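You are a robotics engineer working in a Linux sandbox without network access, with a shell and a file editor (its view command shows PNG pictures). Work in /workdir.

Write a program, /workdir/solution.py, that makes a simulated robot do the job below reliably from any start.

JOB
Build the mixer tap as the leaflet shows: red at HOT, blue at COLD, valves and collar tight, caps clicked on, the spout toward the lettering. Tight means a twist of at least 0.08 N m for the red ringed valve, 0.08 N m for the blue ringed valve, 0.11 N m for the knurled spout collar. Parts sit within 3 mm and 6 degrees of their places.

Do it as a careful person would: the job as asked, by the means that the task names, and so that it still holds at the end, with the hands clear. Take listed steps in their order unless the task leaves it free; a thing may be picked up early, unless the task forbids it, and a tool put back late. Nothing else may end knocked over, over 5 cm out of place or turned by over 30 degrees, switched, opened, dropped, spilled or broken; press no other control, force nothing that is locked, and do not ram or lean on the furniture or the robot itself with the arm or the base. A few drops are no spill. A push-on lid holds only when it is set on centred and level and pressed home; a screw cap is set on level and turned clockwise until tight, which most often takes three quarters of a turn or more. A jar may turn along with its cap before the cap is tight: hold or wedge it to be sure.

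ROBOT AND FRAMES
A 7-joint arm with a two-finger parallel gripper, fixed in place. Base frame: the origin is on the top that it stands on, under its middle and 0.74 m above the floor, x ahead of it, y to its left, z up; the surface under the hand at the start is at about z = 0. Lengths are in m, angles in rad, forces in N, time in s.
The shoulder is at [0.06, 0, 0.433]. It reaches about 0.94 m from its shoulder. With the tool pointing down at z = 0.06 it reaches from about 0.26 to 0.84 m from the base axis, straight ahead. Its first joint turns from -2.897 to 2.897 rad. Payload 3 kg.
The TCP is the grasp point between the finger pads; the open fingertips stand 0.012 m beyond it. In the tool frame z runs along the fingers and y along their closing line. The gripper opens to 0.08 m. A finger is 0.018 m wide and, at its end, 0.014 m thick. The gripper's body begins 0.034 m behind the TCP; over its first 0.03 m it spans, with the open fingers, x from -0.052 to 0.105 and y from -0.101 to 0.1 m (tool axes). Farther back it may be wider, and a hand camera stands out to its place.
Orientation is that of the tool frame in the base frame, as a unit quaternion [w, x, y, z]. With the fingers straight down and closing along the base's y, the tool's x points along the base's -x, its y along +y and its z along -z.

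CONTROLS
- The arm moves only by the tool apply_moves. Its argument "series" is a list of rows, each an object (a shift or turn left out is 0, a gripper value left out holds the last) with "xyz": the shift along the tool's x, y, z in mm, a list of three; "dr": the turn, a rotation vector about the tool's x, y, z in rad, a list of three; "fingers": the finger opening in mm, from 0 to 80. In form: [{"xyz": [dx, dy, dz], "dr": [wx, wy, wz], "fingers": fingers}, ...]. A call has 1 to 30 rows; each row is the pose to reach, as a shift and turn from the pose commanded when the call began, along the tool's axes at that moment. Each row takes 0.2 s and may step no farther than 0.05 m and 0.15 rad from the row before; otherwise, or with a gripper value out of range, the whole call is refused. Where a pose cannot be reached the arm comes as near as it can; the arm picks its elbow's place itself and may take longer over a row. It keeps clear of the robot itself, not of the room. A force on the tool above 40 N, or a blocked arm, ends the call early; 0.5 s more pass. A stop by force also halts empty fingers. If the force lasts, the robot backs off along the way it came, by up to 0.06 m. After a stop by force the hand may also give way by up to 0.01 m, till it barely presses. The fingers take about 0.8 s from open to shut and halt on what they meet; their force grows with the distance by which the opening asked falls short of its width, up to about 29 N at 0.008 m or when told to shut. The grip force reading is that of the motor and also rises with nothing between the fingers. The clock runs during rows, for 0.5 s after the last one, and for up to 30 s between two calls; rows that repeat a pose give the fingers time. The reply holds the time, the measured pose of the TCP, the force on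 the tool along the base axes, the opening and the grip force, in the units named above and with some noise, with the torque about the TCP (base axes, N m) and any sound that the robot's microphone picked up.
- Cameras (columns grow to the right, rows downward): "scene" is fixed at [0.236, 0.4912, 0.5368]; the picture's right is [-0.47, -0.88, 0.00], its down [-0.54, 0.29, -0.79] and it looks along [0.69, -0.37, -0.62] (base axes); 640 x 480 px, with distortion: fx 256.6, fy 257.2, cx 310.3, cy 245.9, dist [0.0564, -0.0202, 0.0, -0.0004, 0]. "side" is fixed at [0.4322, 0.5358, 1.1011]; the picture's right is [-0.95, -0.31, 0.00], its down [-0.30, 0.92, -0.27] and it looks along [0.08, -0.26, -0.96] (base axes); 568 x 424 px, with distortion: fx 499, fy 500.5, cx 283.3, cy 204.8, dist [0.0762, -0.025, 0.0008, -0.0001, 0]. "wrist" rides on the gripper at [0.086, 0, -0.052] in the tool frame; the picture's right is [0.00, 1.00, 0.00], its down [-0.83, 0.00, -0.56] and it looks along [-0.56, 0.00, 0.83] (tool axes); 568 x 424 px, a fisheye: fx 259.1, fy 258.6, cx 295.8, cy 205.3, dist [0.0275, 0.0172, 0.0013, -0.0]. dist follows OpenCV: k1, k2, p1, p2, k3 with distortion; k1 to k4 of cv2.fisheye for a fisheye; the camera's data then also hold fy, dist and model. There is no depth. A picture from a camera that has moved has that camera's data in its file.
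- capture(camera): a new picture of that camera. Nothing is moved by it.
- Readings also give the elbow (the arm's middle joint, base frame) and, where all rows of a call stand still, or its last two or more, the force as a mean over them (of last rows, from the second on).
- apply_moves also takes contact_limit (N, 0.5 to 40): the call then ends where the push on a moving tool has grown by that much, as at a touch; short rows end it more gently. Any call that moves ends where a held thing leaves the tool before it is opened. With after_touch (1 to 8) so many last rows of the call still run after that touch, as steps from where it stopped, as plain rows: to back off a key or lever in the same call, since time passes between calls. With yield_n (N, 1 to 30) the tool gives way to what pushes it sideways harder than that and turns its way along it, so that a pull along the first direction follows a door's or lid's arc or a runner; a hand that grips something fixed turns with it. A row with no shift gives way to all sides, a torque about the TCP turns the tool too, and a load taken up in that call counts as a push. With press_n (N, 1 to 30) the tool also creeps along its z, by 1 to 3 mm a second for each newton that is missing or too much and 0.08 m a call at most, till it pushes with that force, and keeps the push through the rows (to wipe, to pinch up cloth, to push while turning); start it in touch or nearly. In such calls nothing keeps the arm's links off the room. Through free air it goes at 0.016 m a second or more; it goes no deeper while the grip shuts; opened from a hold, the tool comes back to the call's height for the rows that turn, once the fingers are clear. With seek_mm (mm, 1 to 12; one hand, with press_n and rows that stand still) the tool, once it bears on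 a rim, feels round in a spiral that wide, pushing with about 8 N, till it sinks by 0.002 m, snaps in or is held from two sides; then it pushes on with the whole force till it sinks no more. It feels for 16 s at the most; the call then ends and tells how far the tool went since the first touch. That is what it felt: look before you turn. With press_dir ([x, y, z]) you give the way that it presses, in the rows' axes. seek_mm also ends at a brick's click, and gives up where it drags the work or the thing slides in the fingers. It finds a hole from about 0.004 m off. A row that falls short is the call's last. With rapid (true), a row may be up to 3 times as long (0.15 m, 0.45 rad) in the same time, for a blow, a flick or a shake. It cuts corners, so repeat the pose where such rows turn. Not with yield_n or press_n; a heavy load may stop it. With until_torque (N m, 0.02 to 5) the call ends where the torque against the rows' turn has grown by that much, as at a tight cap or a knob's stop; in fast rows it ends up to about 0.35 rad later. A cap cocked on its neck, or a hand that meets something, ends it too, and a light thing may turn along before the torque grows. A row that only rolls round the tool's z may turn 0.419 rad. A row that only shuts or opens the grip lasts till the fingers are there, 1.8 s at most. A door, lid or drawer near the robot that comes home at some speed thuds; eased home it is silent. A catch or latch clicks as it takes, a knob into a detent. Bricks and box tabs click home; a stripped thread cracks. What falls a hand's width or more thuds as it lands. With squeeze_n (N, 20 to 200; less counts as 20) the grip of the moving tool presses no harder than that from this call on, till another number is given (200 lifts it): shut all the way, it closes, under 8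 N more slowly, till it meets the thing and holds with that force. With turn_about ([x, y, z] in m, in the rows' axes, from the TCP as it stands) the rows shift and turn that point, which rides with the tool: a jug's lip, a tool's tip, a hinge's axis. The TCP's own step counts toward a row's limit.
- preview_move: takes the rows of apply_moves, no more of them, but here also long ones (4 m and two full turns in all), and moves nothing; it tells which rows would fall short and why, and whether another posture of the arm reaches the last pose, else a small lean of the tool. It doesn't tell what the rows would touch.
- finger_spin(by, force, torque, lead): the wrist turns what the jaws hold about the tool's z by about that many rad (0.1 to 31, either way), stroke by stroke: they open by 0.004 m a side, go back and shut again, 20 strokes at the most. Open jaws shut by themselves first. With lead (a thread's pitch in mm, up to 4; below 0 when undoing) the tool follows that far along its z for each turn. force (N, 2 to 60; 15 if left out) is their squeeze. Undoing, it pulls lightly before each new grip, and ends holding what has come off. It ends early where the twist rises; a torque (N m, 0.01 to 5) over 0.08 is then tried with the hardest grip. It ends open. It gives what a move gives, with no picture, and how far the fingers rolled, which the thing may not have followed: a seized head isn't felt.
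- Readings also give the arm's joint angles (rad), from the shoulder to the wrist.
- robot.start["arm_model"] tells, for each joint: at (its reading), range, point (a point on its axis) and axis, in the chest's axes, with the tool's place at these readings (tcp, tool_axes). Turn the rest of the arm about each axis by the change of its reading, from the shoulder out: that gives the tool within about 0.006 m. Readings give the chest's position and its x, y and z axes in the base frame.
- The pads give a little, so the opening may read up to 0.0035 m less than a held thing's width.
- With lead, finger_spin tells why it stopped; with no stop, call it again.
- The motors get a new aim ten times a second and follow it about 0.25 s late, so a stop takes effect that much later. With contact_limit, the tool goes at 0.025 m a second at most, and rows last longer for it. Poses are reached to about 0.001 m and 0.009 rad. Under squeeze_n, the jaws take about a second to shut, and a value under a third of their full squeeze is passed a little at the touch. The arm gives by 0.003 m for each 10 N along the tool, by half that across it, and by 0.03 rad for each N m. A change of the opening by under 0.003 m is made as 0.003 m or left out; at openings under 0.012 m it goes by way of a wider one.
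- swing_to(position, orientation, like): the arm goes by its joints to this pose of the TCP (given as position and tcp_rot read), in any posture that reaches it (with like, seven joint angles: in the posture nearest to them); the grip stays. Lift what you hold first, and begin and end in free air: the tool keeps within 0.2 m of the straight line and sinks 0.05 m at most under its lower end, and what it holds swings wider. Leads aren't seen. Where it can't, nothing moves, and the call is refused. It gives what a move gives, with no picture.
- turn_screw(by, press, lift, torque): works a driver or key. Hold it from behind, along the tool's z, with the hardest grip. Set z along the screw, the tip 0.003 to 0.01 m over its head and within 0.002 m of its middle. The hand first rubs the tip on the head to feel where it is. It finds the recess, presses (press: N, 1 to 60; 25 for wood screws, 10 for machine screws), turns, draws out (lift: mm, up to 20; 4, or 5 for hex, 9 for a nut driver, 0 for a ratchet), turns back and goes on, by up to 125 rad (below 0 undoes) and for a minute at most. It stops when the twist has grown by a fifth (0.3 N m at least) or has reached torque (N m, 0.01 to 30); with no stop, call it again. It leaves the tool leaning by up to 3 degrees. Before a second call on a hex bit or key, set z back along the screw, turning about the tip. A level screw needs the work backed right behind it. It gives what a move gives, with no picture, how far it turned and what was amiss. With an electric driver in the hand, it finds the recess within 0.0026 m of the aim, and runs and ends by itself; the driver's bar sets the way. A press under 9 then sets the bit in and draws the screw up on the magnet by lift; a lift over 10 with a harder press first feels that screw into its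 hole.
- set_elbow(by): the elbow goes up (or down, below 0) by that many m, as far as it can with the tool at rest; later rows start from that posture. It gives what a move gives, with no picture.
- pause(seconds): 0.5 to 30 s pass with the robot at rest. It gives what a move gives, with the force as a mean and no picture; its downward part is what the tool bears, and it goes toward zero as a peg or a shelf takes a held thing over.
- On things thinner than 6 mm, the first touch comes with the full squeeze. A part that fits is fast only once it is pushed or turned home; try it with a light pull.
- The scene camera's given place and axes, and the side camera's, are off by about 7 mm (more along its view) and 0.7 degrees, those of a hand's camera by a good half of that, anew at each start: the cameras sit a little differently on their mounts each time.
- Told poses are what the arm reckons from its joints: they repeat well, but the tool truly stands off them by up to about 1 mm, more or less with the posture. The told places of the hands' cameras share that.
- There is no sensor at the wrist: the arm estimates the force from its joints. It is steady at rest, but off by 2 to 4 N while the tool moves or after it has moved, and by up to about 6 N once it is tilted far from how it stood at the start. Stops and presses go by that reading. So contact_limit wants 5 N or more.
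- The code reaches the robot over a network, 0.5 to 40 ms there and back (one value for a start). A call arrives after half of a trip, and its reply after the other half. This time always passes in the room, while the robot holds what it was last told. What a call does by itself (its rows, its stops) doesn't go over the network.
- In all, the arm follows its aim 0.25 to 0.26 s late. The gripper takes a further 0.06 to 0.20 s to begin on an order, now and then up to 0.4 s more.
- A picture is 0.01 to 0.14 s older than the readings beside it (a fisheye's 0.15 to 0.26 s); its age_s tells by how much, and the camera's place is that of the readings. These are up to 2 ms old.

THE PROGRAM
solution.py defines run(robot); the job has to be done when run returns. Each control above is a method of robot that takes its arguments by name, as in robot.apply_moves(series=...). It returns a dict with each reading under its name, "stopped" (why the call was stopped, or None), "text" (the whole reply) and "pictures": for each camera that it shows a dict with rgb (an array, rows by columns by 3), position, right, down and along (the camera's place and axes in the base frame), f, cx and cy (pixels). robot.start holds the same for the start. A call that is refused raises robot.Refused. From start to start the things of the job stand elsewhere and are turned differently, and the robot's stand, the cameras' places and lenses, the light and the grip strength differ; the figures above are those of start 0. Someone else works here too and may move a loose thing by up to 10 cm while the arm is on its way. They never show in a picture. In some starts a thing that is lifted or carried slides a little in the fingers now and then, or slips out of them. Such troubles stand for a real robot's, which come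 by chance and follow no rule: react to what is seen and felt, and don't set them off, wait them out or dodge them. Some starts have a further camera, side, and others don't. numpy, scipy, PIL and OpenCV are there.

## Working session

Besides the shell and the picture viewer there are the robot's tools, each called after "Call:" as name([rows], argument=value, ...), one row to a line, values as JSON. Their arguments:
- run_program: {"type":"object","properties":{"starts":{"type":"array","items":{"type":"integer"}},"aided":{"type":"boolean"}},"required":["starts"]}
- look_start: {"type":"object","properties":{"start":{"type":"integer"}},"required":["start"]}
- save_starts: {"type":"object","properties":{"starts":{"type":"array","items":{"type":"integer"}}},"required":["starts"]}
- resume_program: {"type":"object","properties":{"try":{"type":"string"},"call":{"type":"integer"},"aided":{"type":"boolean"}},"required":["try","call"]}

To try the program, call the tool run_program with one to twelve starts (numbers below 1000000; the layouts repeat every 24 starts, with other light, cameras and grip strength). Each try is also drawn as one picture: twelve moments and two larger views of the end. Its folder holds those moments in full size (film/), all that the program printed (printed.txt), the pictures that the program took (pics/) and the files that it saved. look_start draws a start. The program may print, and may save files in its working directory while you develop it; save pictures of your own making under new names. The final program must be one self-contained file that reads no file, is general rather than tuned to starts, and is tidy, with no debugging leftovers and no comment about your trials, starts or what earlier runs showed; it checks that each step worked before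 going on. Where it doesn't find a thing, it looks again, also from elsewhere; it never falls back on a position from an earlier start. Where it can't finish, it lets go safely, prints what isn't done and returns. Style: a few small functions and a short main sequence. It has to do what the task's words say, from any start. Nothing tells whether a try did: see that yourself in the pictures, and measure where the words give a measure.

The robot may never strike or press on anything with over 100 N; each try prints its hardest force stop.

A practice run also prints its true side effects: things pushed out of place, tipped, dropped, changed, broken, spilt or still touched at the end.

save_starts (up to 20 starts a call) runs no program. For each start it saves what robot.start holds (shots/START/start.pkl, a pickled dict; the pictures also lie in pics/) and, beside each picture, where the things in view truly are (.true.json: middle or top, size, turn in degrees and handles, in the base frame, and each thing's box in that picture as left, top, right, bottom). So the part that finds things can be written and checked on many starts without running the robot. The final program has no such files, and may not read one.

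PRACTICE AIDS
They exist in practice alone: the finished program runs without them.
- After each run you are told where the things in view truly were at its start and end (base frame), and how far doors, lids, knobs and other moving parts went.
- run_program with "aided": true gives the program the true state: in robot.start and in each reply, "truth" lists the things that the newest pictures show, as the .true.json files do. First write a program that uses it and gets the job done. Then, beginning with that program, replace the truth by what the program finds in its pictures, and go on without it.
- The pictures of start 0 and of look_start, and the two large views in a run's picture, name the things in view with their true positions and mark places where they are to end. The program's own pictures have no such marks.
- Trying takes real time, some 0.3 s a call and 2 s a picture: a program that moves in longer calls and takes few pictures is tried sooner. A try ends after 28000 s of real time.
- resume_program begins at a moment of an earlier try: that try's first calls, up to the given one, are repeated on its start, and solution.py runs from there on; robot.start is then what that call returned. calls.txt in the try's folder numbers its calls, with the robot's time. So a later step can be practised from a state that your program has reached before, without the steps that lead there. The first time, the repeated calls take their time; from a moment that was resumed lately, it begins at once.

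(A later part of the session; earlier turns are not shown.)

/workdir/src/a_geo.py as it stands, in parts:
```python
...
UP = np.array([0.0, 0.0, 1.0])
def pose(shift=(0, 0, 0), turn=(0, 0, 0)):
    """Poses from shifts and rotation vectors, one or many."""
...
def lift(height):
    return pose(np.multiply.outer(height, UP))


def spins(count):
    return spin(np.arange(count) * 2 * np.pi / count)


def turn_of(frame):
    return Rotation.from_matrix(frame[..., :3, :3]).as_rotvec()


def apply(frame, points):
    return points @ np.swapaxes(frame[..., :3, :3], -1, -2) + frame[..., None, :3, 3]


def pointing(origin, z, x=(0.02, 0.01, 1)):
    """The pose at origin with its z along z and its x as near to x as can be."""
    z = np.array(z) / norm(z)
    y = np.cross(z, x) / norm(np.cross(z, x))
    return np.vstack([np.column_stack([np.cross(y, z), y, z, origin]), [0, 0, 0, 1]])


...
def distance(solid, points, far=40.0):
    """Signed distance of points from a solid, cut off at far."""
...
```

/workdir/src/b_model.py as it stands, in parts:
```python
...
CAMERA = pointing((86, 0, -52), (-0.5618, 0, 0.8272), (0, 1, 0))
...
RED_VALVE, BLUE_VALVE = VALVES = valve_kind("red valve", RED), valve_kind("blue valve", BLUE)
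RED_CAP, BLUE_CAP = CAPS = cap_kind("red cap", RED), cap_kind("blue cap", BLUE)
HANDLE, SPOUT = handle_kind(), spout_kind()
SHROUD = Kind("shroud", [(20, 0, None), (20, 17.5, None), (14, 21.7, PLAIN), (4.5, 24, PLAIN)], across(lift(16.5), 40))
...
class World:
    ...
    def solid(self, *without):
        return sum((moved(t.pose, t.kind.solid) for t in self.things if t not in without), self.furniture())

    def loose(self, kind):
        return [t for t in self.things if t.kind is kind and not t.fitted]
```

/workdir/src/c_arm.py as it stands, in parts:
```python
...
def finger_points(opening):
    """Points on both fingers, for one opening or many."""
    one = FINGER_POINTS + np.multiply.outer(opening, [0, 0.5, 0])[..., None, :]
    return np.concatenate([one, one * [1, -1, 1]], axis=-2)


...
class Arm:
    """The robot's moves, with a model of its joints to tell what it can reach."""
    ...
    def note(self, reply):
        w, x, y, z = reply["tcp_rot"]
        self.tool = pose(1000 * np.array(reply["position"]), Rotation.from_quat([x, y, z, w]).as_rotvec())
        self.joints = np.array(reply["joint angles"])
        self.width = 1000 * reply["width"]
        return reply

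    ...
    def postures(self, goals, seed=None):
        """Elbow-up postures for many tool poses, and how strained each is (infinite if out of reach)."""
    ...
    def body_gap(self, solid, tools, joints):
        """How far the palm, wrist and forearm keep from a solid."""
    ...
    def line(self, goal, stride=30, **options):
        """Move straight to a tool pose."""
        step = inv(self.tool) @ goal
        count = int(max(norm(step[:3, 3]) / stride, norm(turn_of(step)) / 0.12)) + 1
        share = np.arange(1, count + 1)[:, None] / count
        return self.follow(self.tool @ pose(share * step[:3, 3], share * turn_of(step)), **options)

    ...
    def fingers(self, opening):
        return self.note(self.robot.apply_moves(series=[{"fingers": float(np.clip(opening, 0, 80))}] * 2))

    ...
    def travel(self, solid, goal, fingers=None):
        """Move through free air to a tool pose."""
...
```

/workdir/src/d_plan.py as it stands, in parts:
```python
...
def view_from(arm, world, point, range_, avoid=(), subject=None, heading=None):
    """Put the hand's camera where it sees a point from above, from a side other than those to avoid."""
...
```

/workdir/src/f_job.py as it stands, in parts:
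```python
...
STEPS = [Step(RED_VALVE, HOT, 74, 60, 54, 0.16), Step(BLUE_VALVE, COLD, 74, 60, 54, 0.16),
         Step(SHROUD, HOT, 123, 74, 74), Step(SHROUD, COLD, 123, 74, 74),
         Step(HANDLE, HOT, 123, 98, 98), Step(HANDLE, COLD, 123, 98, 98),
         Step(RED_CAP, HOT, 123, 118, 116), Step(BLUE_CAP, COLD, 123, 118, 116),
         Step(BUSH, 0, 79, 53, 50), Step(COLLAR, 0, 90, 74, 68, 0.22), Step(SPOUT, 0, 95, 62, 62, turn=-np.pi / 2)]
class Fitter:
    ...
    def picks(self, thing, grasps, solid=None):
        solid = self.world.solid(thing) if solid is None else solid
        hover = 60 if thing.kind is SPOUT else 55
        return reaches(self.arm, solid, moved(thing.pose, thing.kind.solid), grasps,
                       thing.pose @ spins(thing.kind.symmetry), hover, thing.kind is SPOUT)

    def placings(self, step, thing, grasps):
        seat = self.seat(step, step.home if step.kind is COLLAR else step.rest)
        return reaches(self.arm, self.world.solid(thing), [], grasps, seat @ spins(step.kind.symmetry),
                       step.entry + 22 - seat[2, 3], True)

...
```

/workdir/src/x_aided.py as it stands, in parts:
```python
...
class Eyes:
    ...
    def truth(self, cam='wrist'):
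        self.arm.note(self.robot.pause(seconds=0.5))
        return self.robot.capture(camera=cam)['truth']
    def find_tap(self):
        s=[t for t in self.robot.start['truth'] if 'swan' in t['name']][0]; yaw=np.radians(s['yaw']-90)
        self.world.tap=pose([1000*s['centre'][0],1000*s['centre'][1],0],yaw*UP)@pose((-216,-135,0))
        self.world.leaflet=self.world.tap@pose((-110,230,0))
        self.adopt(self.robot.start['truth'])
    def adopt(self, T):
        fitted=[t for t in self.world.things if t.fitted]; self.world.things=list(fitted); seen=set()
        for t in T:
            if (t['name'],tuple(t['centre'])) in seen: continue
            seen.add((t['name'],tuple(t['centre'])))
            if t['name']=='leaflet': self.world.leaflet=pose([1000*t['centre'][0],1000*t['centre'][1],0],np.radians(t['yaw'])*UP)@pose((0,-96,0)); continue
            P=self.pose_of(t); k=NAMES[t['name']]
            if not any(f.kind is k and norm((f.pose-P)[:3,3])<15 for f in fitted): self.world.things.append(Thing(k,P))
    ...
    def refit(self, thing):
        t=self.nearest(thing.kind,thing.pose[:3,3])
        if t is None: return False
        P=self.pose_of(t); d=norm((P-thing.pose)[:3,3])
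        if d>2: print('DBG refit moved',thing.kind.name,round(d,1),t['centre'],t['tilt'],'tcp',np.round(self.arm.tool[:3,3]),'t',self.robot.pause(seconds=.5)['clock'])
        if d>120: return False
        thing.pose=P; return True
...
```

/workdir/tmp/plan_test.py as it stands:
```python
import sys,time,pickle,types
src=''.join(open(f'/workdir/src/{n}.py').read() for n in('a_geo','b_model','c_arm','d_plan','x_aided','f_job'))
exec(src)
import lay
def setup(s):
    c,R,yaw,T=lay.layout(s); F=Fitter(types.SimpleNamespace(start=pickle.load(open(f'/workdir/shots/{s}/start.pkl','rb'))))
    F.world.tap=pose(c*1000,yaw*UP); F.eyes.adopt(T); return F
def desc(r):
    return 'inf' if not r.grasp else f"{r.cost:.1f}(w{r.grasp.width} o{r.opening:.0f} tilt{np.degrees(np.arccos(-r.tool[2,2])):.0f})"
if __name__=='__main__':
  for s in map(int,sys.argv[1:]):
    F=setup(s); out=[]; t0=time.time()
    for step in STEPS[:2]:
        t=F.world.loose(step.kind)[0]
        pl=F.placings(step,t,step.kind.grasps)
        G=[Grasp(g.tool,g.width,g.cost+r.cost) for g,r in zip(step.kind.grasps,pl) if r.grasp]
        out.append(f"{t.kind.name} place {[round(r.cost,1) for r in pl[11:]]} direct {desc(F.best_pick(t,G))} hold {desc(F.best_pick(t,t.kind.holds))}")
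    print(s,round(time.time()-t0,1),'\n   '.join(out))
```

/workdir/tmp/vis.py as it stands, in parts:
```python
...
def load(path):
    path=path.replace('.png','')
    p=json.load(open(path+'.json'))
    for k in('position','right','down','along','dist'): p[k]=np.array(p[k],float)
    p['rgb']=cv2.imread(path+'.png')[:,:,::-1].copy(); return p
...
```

View /workdir/runs/018_start14/film.png

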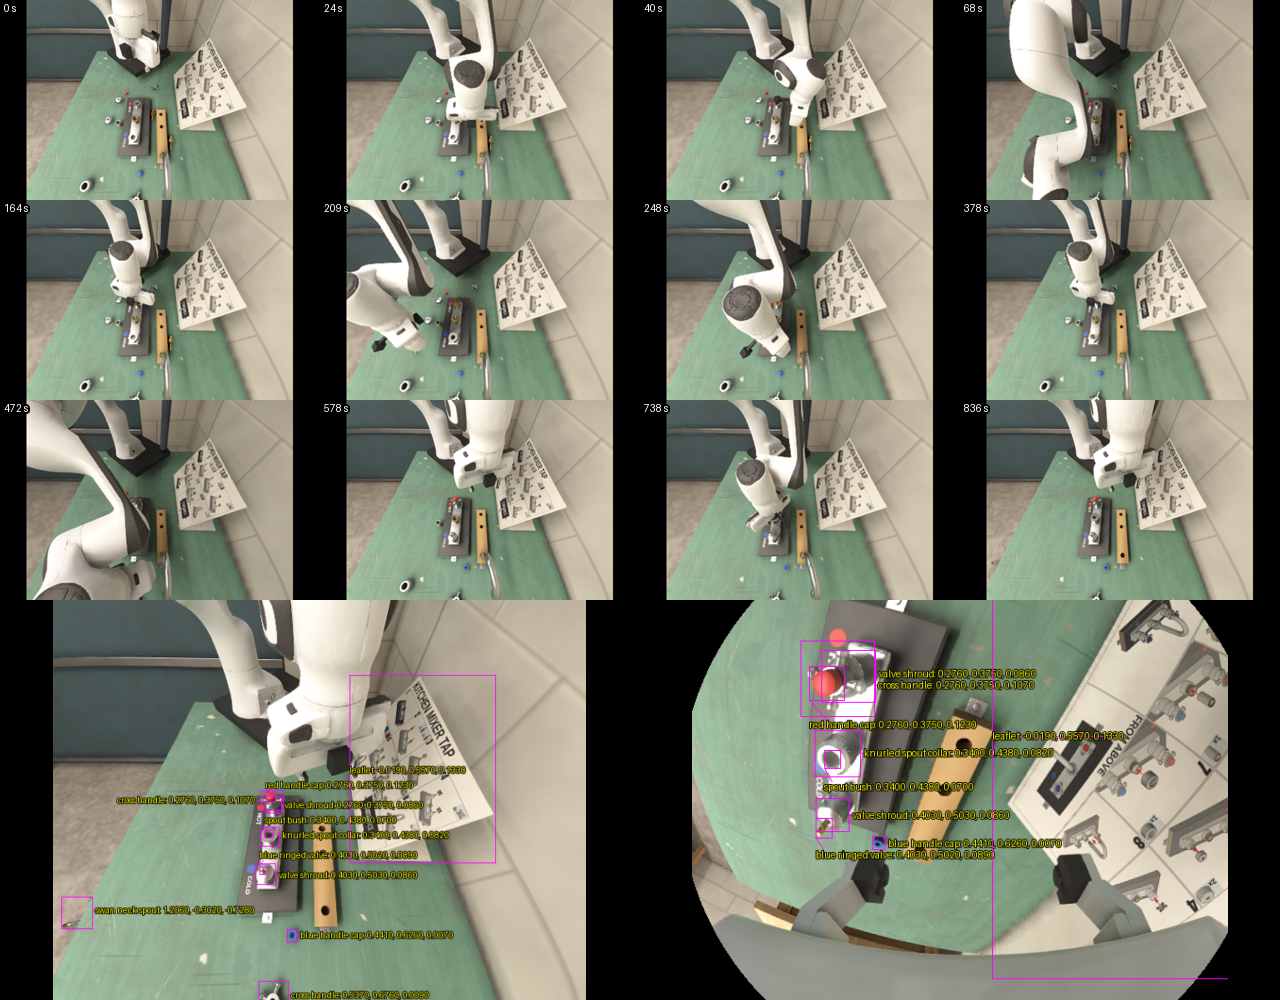

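```bash
cd /workdir && tail -25 runs/014_start19/printed.txt | cut -c1-260; tail -12 runs/014_start19/calls.txt | cut -c1-200; python3 - <<'EOF'
import json,glob
for s in range(0,24,3):
    T=json.load(open(glob.glob(f'/workdir/shots/{s}/pics/*scene*.true.json')[0]))
    T=T if isinstance(T,list) else T.get('things',T)
    print(s,[ {k:v for k,v in t.items() if k in('centre','tilt','foot_top_z','size','yaw')} for t in T if 'swan' in t['name']])
EOF
grep -B3 -A3 "hand handle \[13" runs/018_start15/log.txt
```

```text
   fine 4 [-0.4  0.  -0.2] [-0.0071 -0.0014 -0.0014]
    [([0.455, 0.184, 0.106], 0.0, 1, [0.004, 0.208])]
grip: t=231.5 p=[454.5 202.2 194.9] F=[2.4, 1.3, -0.3] T=[-0.17, 0.31, -0.01] w=0.0208 stop= {'mean force': [2.26, 1.2, -0.27]}
    [([0.455, 0.184, 0.106], 0.0, 1, [0.004, 0.208])]
    [([0.456, 0.183, 0.157], 0.0, 1, [0.054, 0.259])]
up: t=242.9 p=[455.6 201.2 245.3] F=[2.5, 1.2, -3.8] T=[-0.12, 0.16, -0.02] w=0.0208 stop= {'mean force': [2.46, 1.18, -3.9]}
    [([0.456, 0.183, 0.157], 0.0, 1, [0.054, 0.259])]
   fine 1 [0.1 0.1 1.2] [-0.004 -0.004  0.006]
    [([0.265, 0.4, 0.203], -90.0, 2, [0.1, 0.306])]
    [([0.265, 0.4, 0.203], -90.0, 2, [0.1, 0.306])]
touch: t=260.6 p=[280.8 400.3 254. ] F=[1.6, 1.5, -1.6] T=[-0.31, 0.09, 0.17] w=0.0208 stop=stopped in row 21: the force on the tool changed by as much as was asked; the commanded pose now lies on the row's line, as far along as the tool got {}
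    [([0.264, 0.4, 0.165], -90.0, 2, [0.062, 0.268])]
press6: t=263.1 p=[280.8 400.7 253.7] F=[1.1, 0.0, 4.0] T=[-0.36, 0.14, 0.15] w=0.0208 stop= {'mean force': [1.02, 0.23, 4.11]}
    [([0.264, 0.401, 0.165], -90.0, 2, [0.062, 0.268])]
press10: t=265.6 p=[281.2 400.8 253.8] F=[0.1, 0.2, 7.8] T=[-0.55, 0.14, 0.05] w=0.0208 stop= {'mean force': [0.1, 0.05, 7.62]}
    [([0.264, 0.401, 0.165], -90.0, 2, [0.062, 0.268])]
press15: t=268.2 p=[281.3 401.2 253.8] F=[0.5, -0.9, 13.1] T=[-0.45, 0.25, 0.03] w=0.0208 stop= {'mean force': [0.47, -0.54, 12.76]}
    [([0.264, 0.401, 0.165], -90.0, 2, [0.062, 0.268])]
press20: t=270.7 p=[281.6 402.  253.5] F=[-0.8, -1.1, 19.4] T=[-0.42, 0.25, 0.01] w=0.0208 stop= {'mean force': [-0.55, -0.89, 17.88]}
    [([0.264, 0.401, 0.165], -90.0, 2, [0.062, 0.268])]
94 255.8 s capture
95 255.8 s capture
96 260.6 s apply_moves
97 260.6 s capture
98 263.1 s apply_moves
99 263.1 s capture
100 265.6 s apply_moves
101 265.7 s capture
102 268.2 s apply_moves
103 268.2 s capture
104 270.7 s apply_moves
105 270.7 s capture
0 [{'centre': [0.522, -0.05, 0.106], 'size': [0.027, 0.136, 0.202], 'yaw': -45.0, 'tilt': 1, 'foot_top_z': [0.004, 0.208]}]
3 [{'centre': [0.234, -0.405, 0.106], 'size': [0.027, 0.136, 0.202], 'yaw': -90.0, 'tilt': 1, 'foot_top_z': [0.004, 0.208]}]
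6 [{'centre': [0.452, -0.121, 0.106], 'size': [0.027, 0.136, 0.202], 'yaw': -45.0, 'tilt': 1, 'foot_top_z': [0.004, 0.208]}]
9 [{'centre': [0.522, -0.121, 0.106], 'size': [0.027, 0.136, 0.202], 'yaw': -45.0, 'tilt': 1, 'foot_top_z': [0.004, 0.208]}]
12 [{'centre': [0.566, 0.305, 0.106], 'size': [0.027, 0.136, 0.202], 'yaw': 90.0, 'tilt': 1, 'foot_top_z': [0.004, 0.208]}]
15 [{'centre': [0.487, -0.015, 0.106], 'size': [0.027, 0.136, 0.202], 'yaw': -45.0, 'tilt': 1, 'foot_top_z': [0.004, 0.208]}]
18 [{'centre': [0.455, 0.284, 0.106], 'size': [0.027, 0.136, 0.202], 'yaw': 0.0, 'tilt': 1, 'foot_top_z': [0.004, 0.208]}]
21 [{'centre': [0.522, -0.05, 0.106], 'size': [0.027, 0.136, 0.202], 'yaw': -45.0, 'tilt': 1, 'foot_top_z': [0.004, 0.208]}]
DBG plan 0.2 inf
DBG grip handle 27.900000000000002 cost 0.2 tilt 0 [ 0.8  0.8 -0.   2.4 -0.5 -0.  -2.2]
DBG event apply_moves 441.3 None stopped in row 2: the held thing left the tool; the commanded pose is now the measured one
DBG hand handle [13.8 10.9 63.9] tilt 1 0 w 0.0 [0.362, 0.318, 0.009]
TROUBLE lost
DBG == handle 90.0 468.0
DBG plan 0.2 inf
```

```bash
cd /workdir && awk '$2>700 && $2<730' runs/018_start7/calls.txt | tr '\n' ';'; sed -n 1,200p tmp/lib0.py | cut -c1-220 | head -60
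```

```text
356 701.2 s apply_moves;357 706.5 s apply_moves;358 707.5 s pause;359 707.5 s capture;360 708.2 s apply_moves;361 708.9 s apply_moves;362 709.6 s apply_moves;363 710.3 s apply_moves;364 711.0 s apply_moves;365 711.7 s apply_moves;366 712.4 s apply_moves;367 713.1 s apply_moves;368 716.4 s apply_moves;369 717.5 s apply_moves;370 718.4 s apply_moves;371 722.2 s apply_moves;372 723.2 s pause;373 723.2 s capture;374 724.2 s pause;375 725.8 s apply_moves;376 726.8 s pause;377 726.8 s capture;378 727.8 s pause;379 729.3 s apply_moves;import numpy as np, cv2, pickle, time
from scipy.spatial.transform import Rotation as Rot
def quat2R(q): return Rot.from_quat([q[1],q[2],q[3],q[0]]).as_matrix()
def R2quat(R):
    x,y,z,w=Rot.from_matrix(R).as_quat(); return [float(w),float(x),float(y),float(z)]
def unit(v): v=np.asarray(v,float); return v/np.linalg.norm(v)
def frame(z,x):
    z=unit(z); x=unit(np.asarray(x,float)-np.dot(x,z)*z); return np.column_stack([x,np.cross(z,x),z])
CAM_P=np.array([0.086,0,-0.052]); CAM_R=np.column_stack([[0,1,0],[-0.8272,0,-0.5618],[-0.5618,0,0.8272]])
def cam_pose(eye,target,down):
    al=unit(np.asarray(target)-eye); dn=unit(np.asarray(down,float)-np.dot(down,al)*al); C=np.column_stack([np.cross(dn,al),dn,al])
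    R=C@CAM_R.T; return np.asarray(eye)-R@CAM_P,R
class Arm:
    def __init__(s,robot): s.r=robot; s.take(robot.start)
    def take(s,o): s.o=o; s.p=np.array(o['position']); s.R=quat2R(o['tcp_rot']); return o
    def go(s,p,R=None,fingers=None,step=0.04,**kw):
        R=s.R if R is None else R
        for _ in range(4):
            d=s.R.T@(np.asarray(p)-s.p); w=Rot.from_matrix(s.R.T@R).as_rotvec()
            n=max(1,int(np.ceil(max(np.linalg.norm(d)/step,np.linalg.norm(w)/0.14))))
            rows=[dict(xyz=(d*1000*k/n).tolist(),dr=(w*k/n).tolist()) for k in range(1,min(n,30)+1)]
            if fingers is not None: rows[0]['fingers']=fingers
            s.take(s.r.apply_moves(series=rows,**kw))
            if n<=30 or s.o['stopped']: break
        return s.o
def truth(o,name): return [t for t in o.get('truth',[]) if name in t['name']]
def rep(a,tag):
    o=a.o; print(f"{tag}: t={o['clock']} p={np.round(a.p*1000,1)} F={o['contact_force']} T={o['torque']} w={o['width']} g={o['grip_force']} stop={o['stopped']}", {k:v for k,v in o.items() if k not in('stopped','text','cl
def grip(a,w,**kw): return a.take(a.r.apply_moves(series=[dict(fingers=w)]*2,**kw))
def fine(a,p,R,n=2):
    for _ in range(n+1):
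        a.go(p,R); 
    print('   fine',np.round((a.p-p)*1000,2),np.round(Rot.from_matrix(a.R@R.T).as_rotvec(),4))
def down(yaw): return frame([0,0,-1],[np.cos(yaw),np.sin(yaw),0])
def show(a,name,cam='wrist'):
    o=a.r.capture(camera=cam); print('   ',[(t['name'],t['centre'],t['yaw'],t['tilt'],t['foot_top_z']) for t in truth(o,name)])
def tap_truth(robot):
    s=truth(robot.start,'swan')[0]; yaw=np.radians(s['yaw']-90); R=Rot.from_rotvec([0,0,yaw]).as_matrix()
    return np.array([*s['centre'][:2],0])-R@[0.216,0.135,0],R,yaw
def fine(a,p,R,tol=0.00045):
    for k in range(8):
        a.go(p,R)
        if np.linalg.norm((a.p-p)[:2])<tol: break
    print('   fine',k,np.round((a.p-p)*1000,2),np.round(Rot.from_matrix(a.R@R.T).as_rotvec(),4))
def rep(a,tag):
    o=a.o; print(f"{tag}: t={o['clock']} p={np.round(a.p*1000,1)} F={o['contact_force']} T={o['torque']} w={o['width']} stop={(o['stopped'] or '')[:150]}", {k[:30]:(v[:200] if isinstance(v,str) else v) for k,v in o.items
def show(a,name,cam='wrist'):
    o=a.r.capture(camera=cam); L=sorted(truth(o,name),key=lambda t:np.linalg.norm(t['centre']-a.p))[:1]; print('   ',[(t['centre'],t['yaw'],t['tilt'],t['foot_top_z']) for t in L])
def over(a,xy,R,z=0.2,**k):
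    a.go([a.p[0],a.p[1],max(z,a.p[2])]); a.go([xy[0],xy[1],max(z,a.p[2])],R,**k)
def job(a,name,xy,zg,Rg,to,Rt,z0,z1,press,w=60,zs=0.2,rel=True):
    print('==',name); robot=a.r
    over(a,xy,Rg,zs,fingers=w); a.go([*xy,zg+0.05],Rg); fine(a,[*xy,zg],Rg); grip(a,0); rep(a,'grip'); show(a,name)
    over(a,to,Rt,zs); fine(a,[*to,z0+zg],Rt); show(a,name)
    a.go([*to,z1+zg],Rt,step=0.002,contact_limit=6); rep(a,'touch'); show(a,name)
    for p in press:
        a.take(robot.apply_moves(series=[{}]*8,press_n=p)); rep(a,f'press{p}')
    show(a,name)
    if rel: grip(a,1000*a.o['width']+12); a.go(a.p+[0,0,.04]); show(a,name)
def yaw(a): return round(float(np.degrees(np.arctan2(a.R[1,0],a.R[0,0]))),1)
```

```bash
cd /workdir && cat src/a_geo.py src/b_model.py src/c_arm.py src/d_plan.py > solution.py && cat >> solution.py <<'EOF'
def run(robot):
    import pickle
    st=dict(robot.start)
    if 'arm_model' not in st: print('no model', list(st))
    class R:
        def __getattr__(s,n): return getattr(robot,n)
    arm=Arm.__new__(Arm); arm.robot=robot; arm.note(st)
    def show(tag,o=None):
        T=robot.capture(camera='wrist')['truth']
        print(tag,np.round(arm.tool[:3,3],1),o and (o.get('mean force'),o.get('heard'),o['torque']),[(t['centre'],t['yaw'],t['tilt'],t['foot_top_z']) for t in T if 'swan' in t['name'] or 'bush' in t['name']])
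    show('in')
    for f in (10,20,30):
        o=arm.note(robot.apply_moves(series=[{}]*12,press_n=f,press_dir=(arm.tool[:3,:3].T@-UP).tolist())); show(f'press{f}',o)
    arm.line(lift(8)@arm.tool); arm.fingers(45); arm.note(robot.pause(seconds=1)); show('open')
    arm.line(lift(60)@arm.tool); arm.note(robot.pause(seconds=3)); show('up')
    c=np.array([579.8,127.3,95]); 
    d=np.array([1,-1,0])/2**.5
    eye=c+d*110+UP*55
    cam=pointing(eye,c-eye,np.cross(c-eye,UP)); goal=cam@inv(CAMERA)
    print(np.round(goal,2))
    robot.capture(camera='scene')
EOF
```

```text
(no output)
```

Call:
resume_program(try="018_start7", call=368, aided=true)

```text
start 7: the program ran to its end; ended at 734 s after 15 calls; force stops 0; side effects: none; picture: runs/019_start7/film.png
truly, at the start (base frame, m): valve shroud middle [0.777, 0.121, 0.012], turned 138.0 degrees; cross handle middle [0.577, 0.389, 0.009], turned 174.0 degrees; valve shroud middle [0.396, -0.197, 0.012], turned 7.0 degrees; cross handle middle [0.522, 0.291, 0.009], turned 74.0 degrees; spout bush middle [0.827, 0.328, 0.02], turned -136.0 degrees; swan neck spout middle [0.522, -0.121, 0.106], turned -45.0 degrees; red ringed valve middle [0.704, 0.06, 0.051], turned -135.0 degrees; red handle cap middle [0.841, 0.285, 0.007], turned -146.0 degrees; blue ringed valve middle [0.7, -0.013, 0.011], turned 117.0 degrees; blue handle cap middle [0.362, 0.029, 0.007], turned -126.0 degrees; knurled spout collar middle [0.328, 0.099, 0.014], turned -161.0 degrees
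truly, at the end (base frame, m): valve shroud middle [0.643, 0.191, 0.086], turned 120.0 degrees; cross handle middle [0.516, 0.064, 0.107], turned 135.0 degrees; valve shroud middle [0.516, 0.063, 0.086], turned 75.0 degrees; cross handle middle [0.644, 0.191, 0.107], turned 45.0 degrees; spout bush middle [0.58, 0.127, 0.07], turned 90.0 degrees; swan neck spout middle [0.538, 0.17, 0.163], turned -135.0 degrees; red ringed valve middle [0.643, 0.191, 0.089], turned -102.0 degrees; red handle cap middle [0.841, 0.285, 0.007], turned -146.0 degrees; blue ringed valve middle [0.516, 0.064, 0.089], turned -105.0 degrees; blue handle cap middle [0.516, 0.064, 0.123], turned -136.0 degrees; knurled spout collar middle [0.58, 0.127, 0.082], turned -122.0 degrees; leaflet middle [0.89, -0.035, 0.133], turned -138.0 degrees
in [552.5 154.6 253.9] None [([0.579, 0.127, 0.07], 90.0, 0, [0.05, 0.09]), ([0.54, 0.167, 0.166], -135.0, 1, [0.063, 0.268])]
press10 [552.6 155.1 253.7] ([-3.75, -0.11, 7.92], None, [-0.17, -0.09, 0.18]) [([0.579, 0.127, 0.07], 90.0, 0, [0.05, 0.09]), ([0.54, 0.167, 0.165], -135.0, 1, [0.063, 0.268])]
press20 [553.2 156.1 253.3] ([-5.56, 0.05, 17.38], None, [-0.26, -0.02, 0.08]) [([0.579, 0.127, 0.07], 90.0, 0, [0.05, 0.09]), ([0.54, 0.168, 0.165], -135.0, 2, [0.062, 0.268])]
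press30 [553.8 157.7 253. ] ([-6.76, 2.14, 27.32], None, [-0.26, -0.23, 0.09]) [([0.58, 0.127, 0.07], 90.0, 0, [0.05, 0.09]), ([0.541, 0.168, 0.165], -135.0, 2, [0.062, 0.268])]
open [553.  156.8 253.3] None [([0.58, 0.127, 0.07], 90.0, 0, [0.05, 0.09]), ([0.538, 0.17, 0.163], -135.0, 4, [0.058, 0.269])]
up [552.7 154.7 307.1] None [([0.58, 0.127, 0.07], 90.0, 0, [0.05, 0.09]), ([0.538, 0.17, 0.163], -135.0, 4, [0.058, 0.269])]
[[ 9.0000e-02  7.1000e-01 -7.0000e-01  6.1308e+02]
 [-9.0000e-02  7.1000e-01  7.0000e-01  9.4020e+01]
 [ 9.9000e-01  0.0000e+00  1.3000e-01  7.1650e+01]
 [ 0.0000e+00  0.0000e+00  0.0000e+00  1.0000e+00]]
```

```bash
cd /workdir
cat tmp/lay.py | head -30; cat > tmp/p3.py <<'EOF'
from plan_test import *
for s,kind,st in ((14,HANDLE,5),(15,RED_CAP,6),(7,RED_CAP,6),(19,SHROUD,2)):
    F=setup(s); t=max(F.world.loose(kind),key=lambda t:norm(t.pose[:2,3]-[60,0])); print(s,kind.name,t.pose[:3,3],norm(t.pose[:2,3]-[60,0]))
    print(' pick',[round(r.cost,1) for r in F.picks(t,kind.grasps)])
    print(' pick alone',[round(r.cost,1) for r in F.picks(t,kind.grasps,[])])
    print(' place',[round(r.cost,1) for r in F.placings(STEPS[st],t,kind.grasps)])
print(F.arm.low,F.arm.high,F.arm.robot.start['arm_model']['range'])
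EOF
cd tmp && python3 p3.py
```

```text
from vis import *
from scipy.spatial.transform import Rotation as Rot
def layout(s):
    T={}
    for f in glob.glob(f'/workdir/shots/{s}/pics/*.true.json'):
        for t in json.load(open(f))['things']: T[(t['name'],tuple(t['centre']))]=t
    T=list(T.values()); sp=[t for t in T if 'swan' in t['name']][0]
    yaw=np.radians(sp['yaw']-90); R=Rot.from_rotvec([0,0,yaw]).as_matrix()
    return np.array([*sp['centre'][:2],0])-R@[0.216,0.135,0],R,yaw,T
if __name__=='__main__':
  ims=[]
  for s in range(24):
    c,R,yaw,T=layout(s); im=np.full((250,320,3),255,np.uint8); k=290
    px=lambda p:(int(160+k*p[0]),int(125-k*p[1]))
    loc=lambda p:R.T@(np.array([p[0],p[1],0])-c)
    cv2.rectangle(im,px([-.16,-.07]),px([.16,.07]),(90,90,90),-1); cv2.rectangle(im,px([-.07,.11]),px([.19,.16]),(200,150,80),-1); cv2.line(im,px([.16,.135]),px([.28,.135]),(0,0,0),3)
    cv2.fillPoly(im,[np.array([px(loc(p)) for p in [(-.2,-.13),(.15,-.13),(.15,.22),(-.2,.22)]])],(190,190,190)); cv2.circle(im,px(loc((.06,0))),int(k*.78),(0,200,0),1);cv2.circle(im,px(loc((.06,0))),int(k*.2),(0,200,0),1)
    for t in T:
        p=loc(t['centre']); n=t['name']; col=(255,0,0) if 'red ' in n else (0,0,255) if 'blue' in n else (0,0,0)
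        a=np.radians(t['yaw'])-yaw
        if 'ringed' in n and t['tilt']>30:
            d=np.array([np.sin(a),-np.cos(a),0]); cv2.line(im,px(p-.03*d),px(p),col,6); cv2.line(im,px(p),px(p+.034*d),col,2)
        elif 'leaflet' in n:
            e=np.array([np.cos(a),np.sin(a),0]); f=np.array([-e[1],e[0],0]); cv2.polylines(im,[np.array([px(p+i*.21*e+j*.096*f) for i,j in[(1,1),(1,-1),(-1,-1),(-1,1)]])],True,(0,0,0))
        elif 'swan' not in n: cv2.circle(im,px(p),int(k*t['size'][0]/2),col,1 if 'handle'==n[-6:] else -1)
    cv2.putText(im,f'{s} ({len(T)})',(5,20),0,.6,(0,0,0),2); cv2.rectangle(im,(0,0),(319,249),(0,0,0)); ims.append(im)
  save('a',tile(ims,6))
14 handle [537. 676.   0.] 827.3481733828872
 pick [inf, inf, inf, inf, inf, inf, inf, inf, inf, inf, inf, inf, inf, inf, inf, inf, inf, np.float64(2.5), inf, inf, inf, inf, inf, inf, inf, inf, inf, inf, inf, inf, inf, inf, inf]
 pick alone [inf, inf, inf, inf, inf, inf, inf, inf, inf, inf, inf, inf, inf, inf, inf, inf, inf, np.float64(2.5), inf, inf, inf, inf, inf, inf, inf, inf, inf, inf, inf, np.float64(1.7), inf, np.float64(1.4), np.float64(2.4)]
 place [np.float64(0.1), np.float64(0.1), np.float64(0.1), np.float64(0.1), np.float64(0.2), np.float64(0.2), np.float64(0.2), np.float64(0.2), np.float64(0.3), np.float64(0.2), np.float64(0.2), np.float64(0.1), np.float64(0.1), np.float64(0.1), np.float64(0.1), np.float64(0.2), np.float64(0.2), np.float64(0.2), np.float64(0.2), np.float64(0.3), np.float64(0.2), np.float64(0.2), np.float64(0.1), np.float64(0.1), np.float64(0.1), np.float64(0.1), np.float64(0.1), np.float64(0.1), np.float64(0.1), np.float64(0.2), np.float64(0.5), np.float64(0.2), np.float64(0.4)]
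15 red cap [811. 361.   0.] 833.2598634279705
 pick [inf, inf, inf, inf, inf, inf, inf, inf, inf, inf, inf, inf, inf, inf, inf, inf, inf, inf, np.float64(3.3), inf, inf, inf]
 pick alone [inf, inf, inf, inf, inf, inf, inf, inf, inf, inf, inf, inf, inf, inf, inf, inf, inf, inf, np.float64(1.8), inf, np.float64(1.6), np.float64(2.8)]
 place [np.float64(0.1), np.float64(0.1), np.float64(0.1), np.float64(0.1), np.float64(0.1), np.float64(0.1), np.float64(0.1), np.float64(0.1), np.float64(0.2), np.float64(0.2), np.float64(0.2), np.float64(0.1), np.float64(0.1), np.float64(0.1), np.float64(0.1), np.float64(0.1), np.float64(0.1), np.float64(0.1), np.float64(0.1), np.float64(0.2), np.float64(0.2), np.float64(0.2)]
7 red cap [841. 285.   0.] 831.3759678990006
 pick [inf, inf, inf, inf, inf, inf, inf, inf, inf, inf, inf, inf, inf, inf, inf, inf, inf, inf, inf, inf, inf, inf]
 pick alone [inf, inf, inf, inf, inf, inf, inf, inf, inf, inf, inf, inf, inf, inf, inf, inf, np.float64(3.3), np.float64(3.0), np.float64(1.5), inf, np.float64(1.4), np.float64(2.4)]
 place [np.float64(0.1), np.float64(0.1), np.float64(0.1), np.float64(0.1), np.float64(0.1), np.float64(0.1), np.float64(0.1), np.float64(0.1), np.float64(0.2), np.float64(0.1), np.float64(0.2), np.float64(0.1), np.float64(0.1), np.float64(0.1), np.float64(0.1), np.float64(0.1), np.float64(0.1), np.float64(0.1), np.float64(0.1), np.float64(0.2), np.float64(0.1), np.float64(0.2)]
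19 shroud [430. 733.   0.] 821.0901290357838
 pick [inf, inf, inf, inf, inf, np.float64(1.0), np.float64(0.7), np.float64(0.7), inf, np.float64(1.1), np.float64(1.8)]
 pick alone [inf, inf, inf, inf, inf, np.float64(1.0), np.float64(0.7), np.float64(0.7), inf, np.float64(0.9), np.float64(1.6)]
 place [np.float64(0.1), np.float64(0.1), np.float64(0.1), np.float64(0.1), np.float64(0.1), np.float64(0.1), np.float64(0.2), np.float64(0.1), np.float64(0.3), np.float64(0.1), np.float64(0.1)]
[-2.86234 -1.72788 -2.86234  0.6     -2.86234 -0.57596 -3.64774] [2.86234 1.72788 2.86234 3.03687 2.86234 2.3     2.07694] [[-2.86234, 2.86234], [-1.72788, 1.72788], [-2.86234, 2.86234], [0.10472, 3.03687], [-2.86234, 2.86234], [-0.57596, 3.12414], [-3.64774, 2.07694]]
```

```bash
cd /workdir && cat src/a_geo.py src/b_model.py src/c_arm.py src/d_plan.py src/x_aided.py src/f_job.py > solution.py && cat >> solution.py <<'EOF'
def run(robot):
    F=Fitter(robot); E,arm,world=F.eyes,F.arm,F.world; E.find_tap()
    view_from(arm,world,apply(world.tap,np.array([[0,130,0.]]))[0],250); E.adopt(E.truth()+E.truth('side')+E.truth('scene'))
    for kind in VALVES:
      t=world.loose(kind)[0]
      def rep(tag):
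        E.refit(t); P=inv(world.tap)@t.pose; print(tag,kind.name,np.round(apply(P,np.array([[0,0,27.]]))[0],1),round(np.degrees(np.arctan2(*P[1::-1,2]))))
      rep('start')
      for d in ((-30,0,0),(0,8,0)) if kind is RED_VALVE else ((30,0,0),(0,8,0)):
        top=apply(t.pose,np.array([[0,0,27.]]))[0]*[1,1,0]+UP*21
        tools=pose(top)@spins(24)@pose(turn=(np.pi,0,0))@lift(-12)
        j,c=arm.postures(tools); sol=world.solid(t)
        g=np.minimum(arm.body_gap(sol,tools,j),distance(sol,apply(tools,finger_points(0))).min(1))
        k=np.argmin(c-np.minimum(g,8)); tool=tools[k]; print('gap',g[k].round(1),'yaw',np.round(np.degrees(turn_of(inv(world.tap)@tool@pose(turn=(np.pi,0,0)))[2])))
        if g[k]<0: break
        arm.travel(world.solid(),lift(50)@tool,fingers=0); arm.line(lift(8)@tool); o=arm.line(lift(-4)@tool,stride=3,contact_limit=5); z=arm.tool[2,3]-12
        o=arm.line(pose(world.tap[:3,:3]@d)@arm.tool,stride=4,press_n=5); print(' touch',z.round(1),'end',(arm.tool[2,3]-12).round(1),o['contact_force'],o['stopped'])
        arm.line(lift(50)@arm.tool); rep(str(d))
EOF
```

```text
(no output)
```

Call:
run_program(starts=[20,19,11], aided=true)

```text
start 20: the program ran to its end; ended at 49 s after 42 calls; force stops 0; side effects: none; picture: runs/020_start20/film.png
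truly, at the start (base frame, m): valve shroud middle [0.15, 0.422, 0.012], turned -51.0 degrees; cross handle middle [0.25, 0.144, 0.009], turned 133.0 degrees; valve shroud middle [0.671, 0.15, 0.012], turned -162.0 degrees; cross handle middle [0.447, 0.074, 0.009], turned 72.0 degrees; spout bush middle [0.351, 0.223, 0.02], turned -114.0 degrees; swan neck spout middle [0.616, 0.455, 0.106], turned 90.0 degrees; red ringed valve middle [0.36, 0.404, 0.011], turned 87.0 degrees; red handle cap middle [0.057, 0.35, 0.007], turned 85.0 degrees; blue ringed valve middle [0.426, 0.414, 0.011], turned -92.0 degrees; blue handle cap middle [0.652, 0.308, 0.007], turned -159.0 degrees; knurled spout collar middle [0.74, 0.291, 0.014], turned 98.0 degrees
truly, at the end (base frame, m): valve shroud middle [0.15, 0.422, 0.012], turned -51.0 degrees; cross handle middle [0.25, 0.144, 0.009], turned 133.0 degrees; valve shroud middle [0.671, 0.15, 0.012], turned -162.0 degrees; spout bush middle [0.351, 0.223, 0.02], turned -114.0 degrees; swan neck spout middle [0.616, 0.454, 0.106], turned 87.0 degrees; red ringed valve middle [0.337, 0.405, 0.011], turned 87.0 degrees; red handle cap middle [0.057, 0.35, 0.007], turned 85.0 degrees; blue ringed valve middle [0.448, 0.418, 0.011], turned -91.0 degrees; blue handle cap middle [0.652, 0.308, 0.007], turned -159.0 degrees; knurled spout collar middle [0.74, 0.291, 0.014], turned 98.0 degrees; leaflet middle [0.385, 0.614, 0.133], turned -6.0 degrees
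start red valve [-47.5  84.4  11. ] -3
gap 5.4 yaw -90.0
 touch 21.3 end 21.3 [3.4, -0.1, 7.3] None
DBG refit moved red valve 23.0 [0.337, 0.404, 0.011] 90 tcp [323. 405.  81.] t 24.1
(-30, 0, 0) red valve [-70.5  84.4  11. ] -3
gap 5.4 yaw -90.0
 touch 21.4 end 21.2 [-0.7, -1.5, 3.0] None
(0, 8, 0) red valve [-70.5  85.4  11. ] -3
start blue valve [33.5 93.7 11. ] 178
gap 3.9 yaw -75.0
 touch 21.1 end 21.3 [-14.9, -3.0, 8.4] None
DBG refit moved blue valve 21.2 [0.447, 0.416, 0.011] 90 tcp [462. 412.  79.] t 40.7
(30, 0, 0) blue valve [54.5 95.9 11. ] 179
gap 1.4 yaw -105.0
 touch 21.4 end 21.2 [-1.9, -15.6, 10.1] None
DBG refit moved blue valve 2.2 [0.448, 0.418, 0.011] 90 tcp [455. 424.  82.] t 49.3
(0, 8, 0) blue valve [55.5 97.9 11. ] 179

start 19: the program ran to its end; ended at 35 s after 28 calls; force stops 0; side effects: none; picture: runs/020_start19/film.png
truly, at the start (base frame, m): valve shroud middle [0.43, 0.733, 0.012], turned -120.0 degrees; cross handle middle [0.241, 0.672, 0.009], turned -32.0 degrees; valve shroud middle [0.185, 0.388, 0.012], turned 127.0 degrees; cross handle middle [0.227, 0.078, 0.009], turned -3.0 degrees; spout bush middle [0.171, 0.536, 0.02], turned -33.0 degrees; swan neck spout middle [0.455, 0.184, 0.106], turned 0.0 degrees; red ringed valve middle [0.405, 0.4, 0.011], turned 3.0 degrees; red handle cap middle [0.397, 0.674, 0.007], turned -137.0 degrees; blue ringed valve middle [0.503, 0.31, 0.011], turned 162.0 degrees; blue handle cap middle [0.285, 0.156, 0.007], turned 8.0 degrees; knurled spout collar middle [0.363, -0.048, 0.014], turned 107.0 degrees
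truly, at the end (base frame, m): valve shroud middle [0.43, 0.733, 0.012], turned -120.0 degrees; cross handle middle [0.241, 0.672, 0.009], turned -32.0 degrees; valve shroud middle [0.185, 0.388, 0.012], turned 127.0 degrees; cross handle middle [0.227, 0.078, 0.009], turned -3.0 degrees; spout bush middle [0.171, 0.536, 0.02], turned -33.0 degrees; swan neck spout middle [0.455, 0.184, 0.106], turned 0.0 degrees; red ringed valve middle [0.409, 0.423, 0.011], turned 3.0 degrees; red handle cap middle [0.397, 0.674, 0.007], turned -137.0 degrees; blue ringed valve middle [0.503, 0.31, 0.011], turned 162.0 degrees; blue handle cap middle [0.285, 0.156, 0.007], turned 8.0 degrees; knurled spout collar middle [0.363, -0.048, 0.014], turned 107.0 degrees; leaflet middle [0.623, 0.601, 0.133], turned -76.0 degrees
start red valve [-7.5 84.6 11. ] 3
gap 5.6 yaw 90.0
 touch 20.9 end 21.2 [2.4, -2.0, 7.7] None
DBG refit moved red valve 22.0 [0.405, 0.422, 0.011] 90 tcp [404. 437.  82.] t 26.7
(-30, 0, 0) red valve [-29.5  84.6  11. ] 3
gap 5.6 yaw 90.0
 touch 21.0 end 21.2 [-1.5, -1.0, 5.3] None
DBG refit moved red valve 4.1 [0.409, 0.423, 0.011] 90 tcp [412. 429.  82.] t 34.0
(0, 8, 0) red valve [-30.5  88.6  11. ] 3
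start blue valve [ 97.1 180.7  11. ] 162
gap -18.4 yaw 60.0

start 11: the program ran to its end; ended at 46 s after 43 calls; force stops 2, the hardest at 40 N; side effects: none; picture: runs/020_start11/film.png
truly, at the start (base frame, m): valve shroud middle [0.16, 0.534, 0.012], turned 166.0 degrees; cross handle middle [0.343, 0.631, 0.009], turned 57.0 degrees; valve shroud middle [0.163, 0.376, 0.012], turned -138.0 degrees; cross handle middle [0.186, 0.102, 0.009], turned 134.0 degrees; spout bush middle [0.276, 0.749, 0.02], turned 54.0 degrees; swan neck spout middle [0.455, 0.084, 0.106], turned 0.0 degrees; red ringed valve middle [0.507, 0.331, 0.011], turned -150.0 degrees; red handle cap middle [0.303, 0.531, 0.007], turned 13.0 degrees; blue ringed valve middle [0.501, 0.292, 0.011], turned -159.0 degrees; blue handle cap middle [0.3, 0.069, 0.007], turned -29.0 degrees; knurled spout collar middle [0.245, -0.033, 0.014], turned 137.0 degrees
truly, at the end (base frame, m): valve shroud middle [0.16, 0.534, 0.012], turned 166.0 degrees; cross handle middle [0.343, 0.631, 0.009], turned 57.0 degrees; valve shroud middle [0.163, 0.376, 0.012], turned -138.0 degrees; cross handle middle [0.186, 0.102, 0.009], turned 134.0 degrees; spout bush middle [0.276, 0.749, 0.02], turned 54.0 degrees; swan neck spout middle [0.455, 0.084, 0.106], turned 0.0 degrees; red ringed valve middle [0.514, 0.335, 0.011], turned -150.0 degrees; red handle cap middle [0.303, 0.531, 0.007], turned 13.0 degrees; blue ringed valve middle [0.508, 0.271, 0.011], turned -159.0 degrees; blue handle cap middle [0.3, 0.069, 0.007], turned -29.0 degrees; knurled spout collar middle [0.245, -0.033, 0.014], turned 137.0 degrees; leaflet middle [0.66, 0.441, 0.133], turned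 -86.0 degrees
start red valve [-24.5 190.8  11. ] -150
gap 8.4 yaw -90.0
 touch 21.1 end 21.2 [1.9, 0.7, -0.4] stopped in row 3: the force on the tool passed its limit at 40 N (the readings are from after the stop); the commanded pose is now the measured one
DBG refit moved red valve 3.2 [0.508, 0.334, 0.011] 90 tcp [512. 329.  83.] t 21.1
(-30, 0, 0) red valve [-27.5 191.8  11. ] -150
gap 8.4 yaw -105.0
 touch 21.3 end 21.3 [-1.4, 3.1, 9.9] None
DBG refit moved red valve 6.1 [0.514, 0.335, 0.011] 90 tcp [520. 327.  78.] t 28.8
(0, 8, 0) red valve [-28.5 197.8  11. ] -150
start blue valve [ 15.  183.7  11. ] -159
gap 9.9 yaw -105.0
 touch 21.3 end 21.2 [-0.1, 2.6, 5.1] None
DBG refit moved blue valve 22.0 [0.502, 0.27, 0.011] 90 tcp [503. 255.  81.] t 38.5
(30, 0, 0) blue valve [ 37.  184.7  11. ] -159
gap 10.8 yaw -105.0
 touch 21.1 end 21.3 [0.7, -0.6, -1.3] stopped in row 2: the force on the tool passed its limit at 40 N (the readings are from after the stop); the commanded pose is now the measured one
DBG refit moved blue valve 6.1 [0.508, 0.271, 0.011] 90 tcp [511. 264.  83.] t 46.0
(0, 8, 0) blue valve [ 36.  190.7  11. ] -159
```

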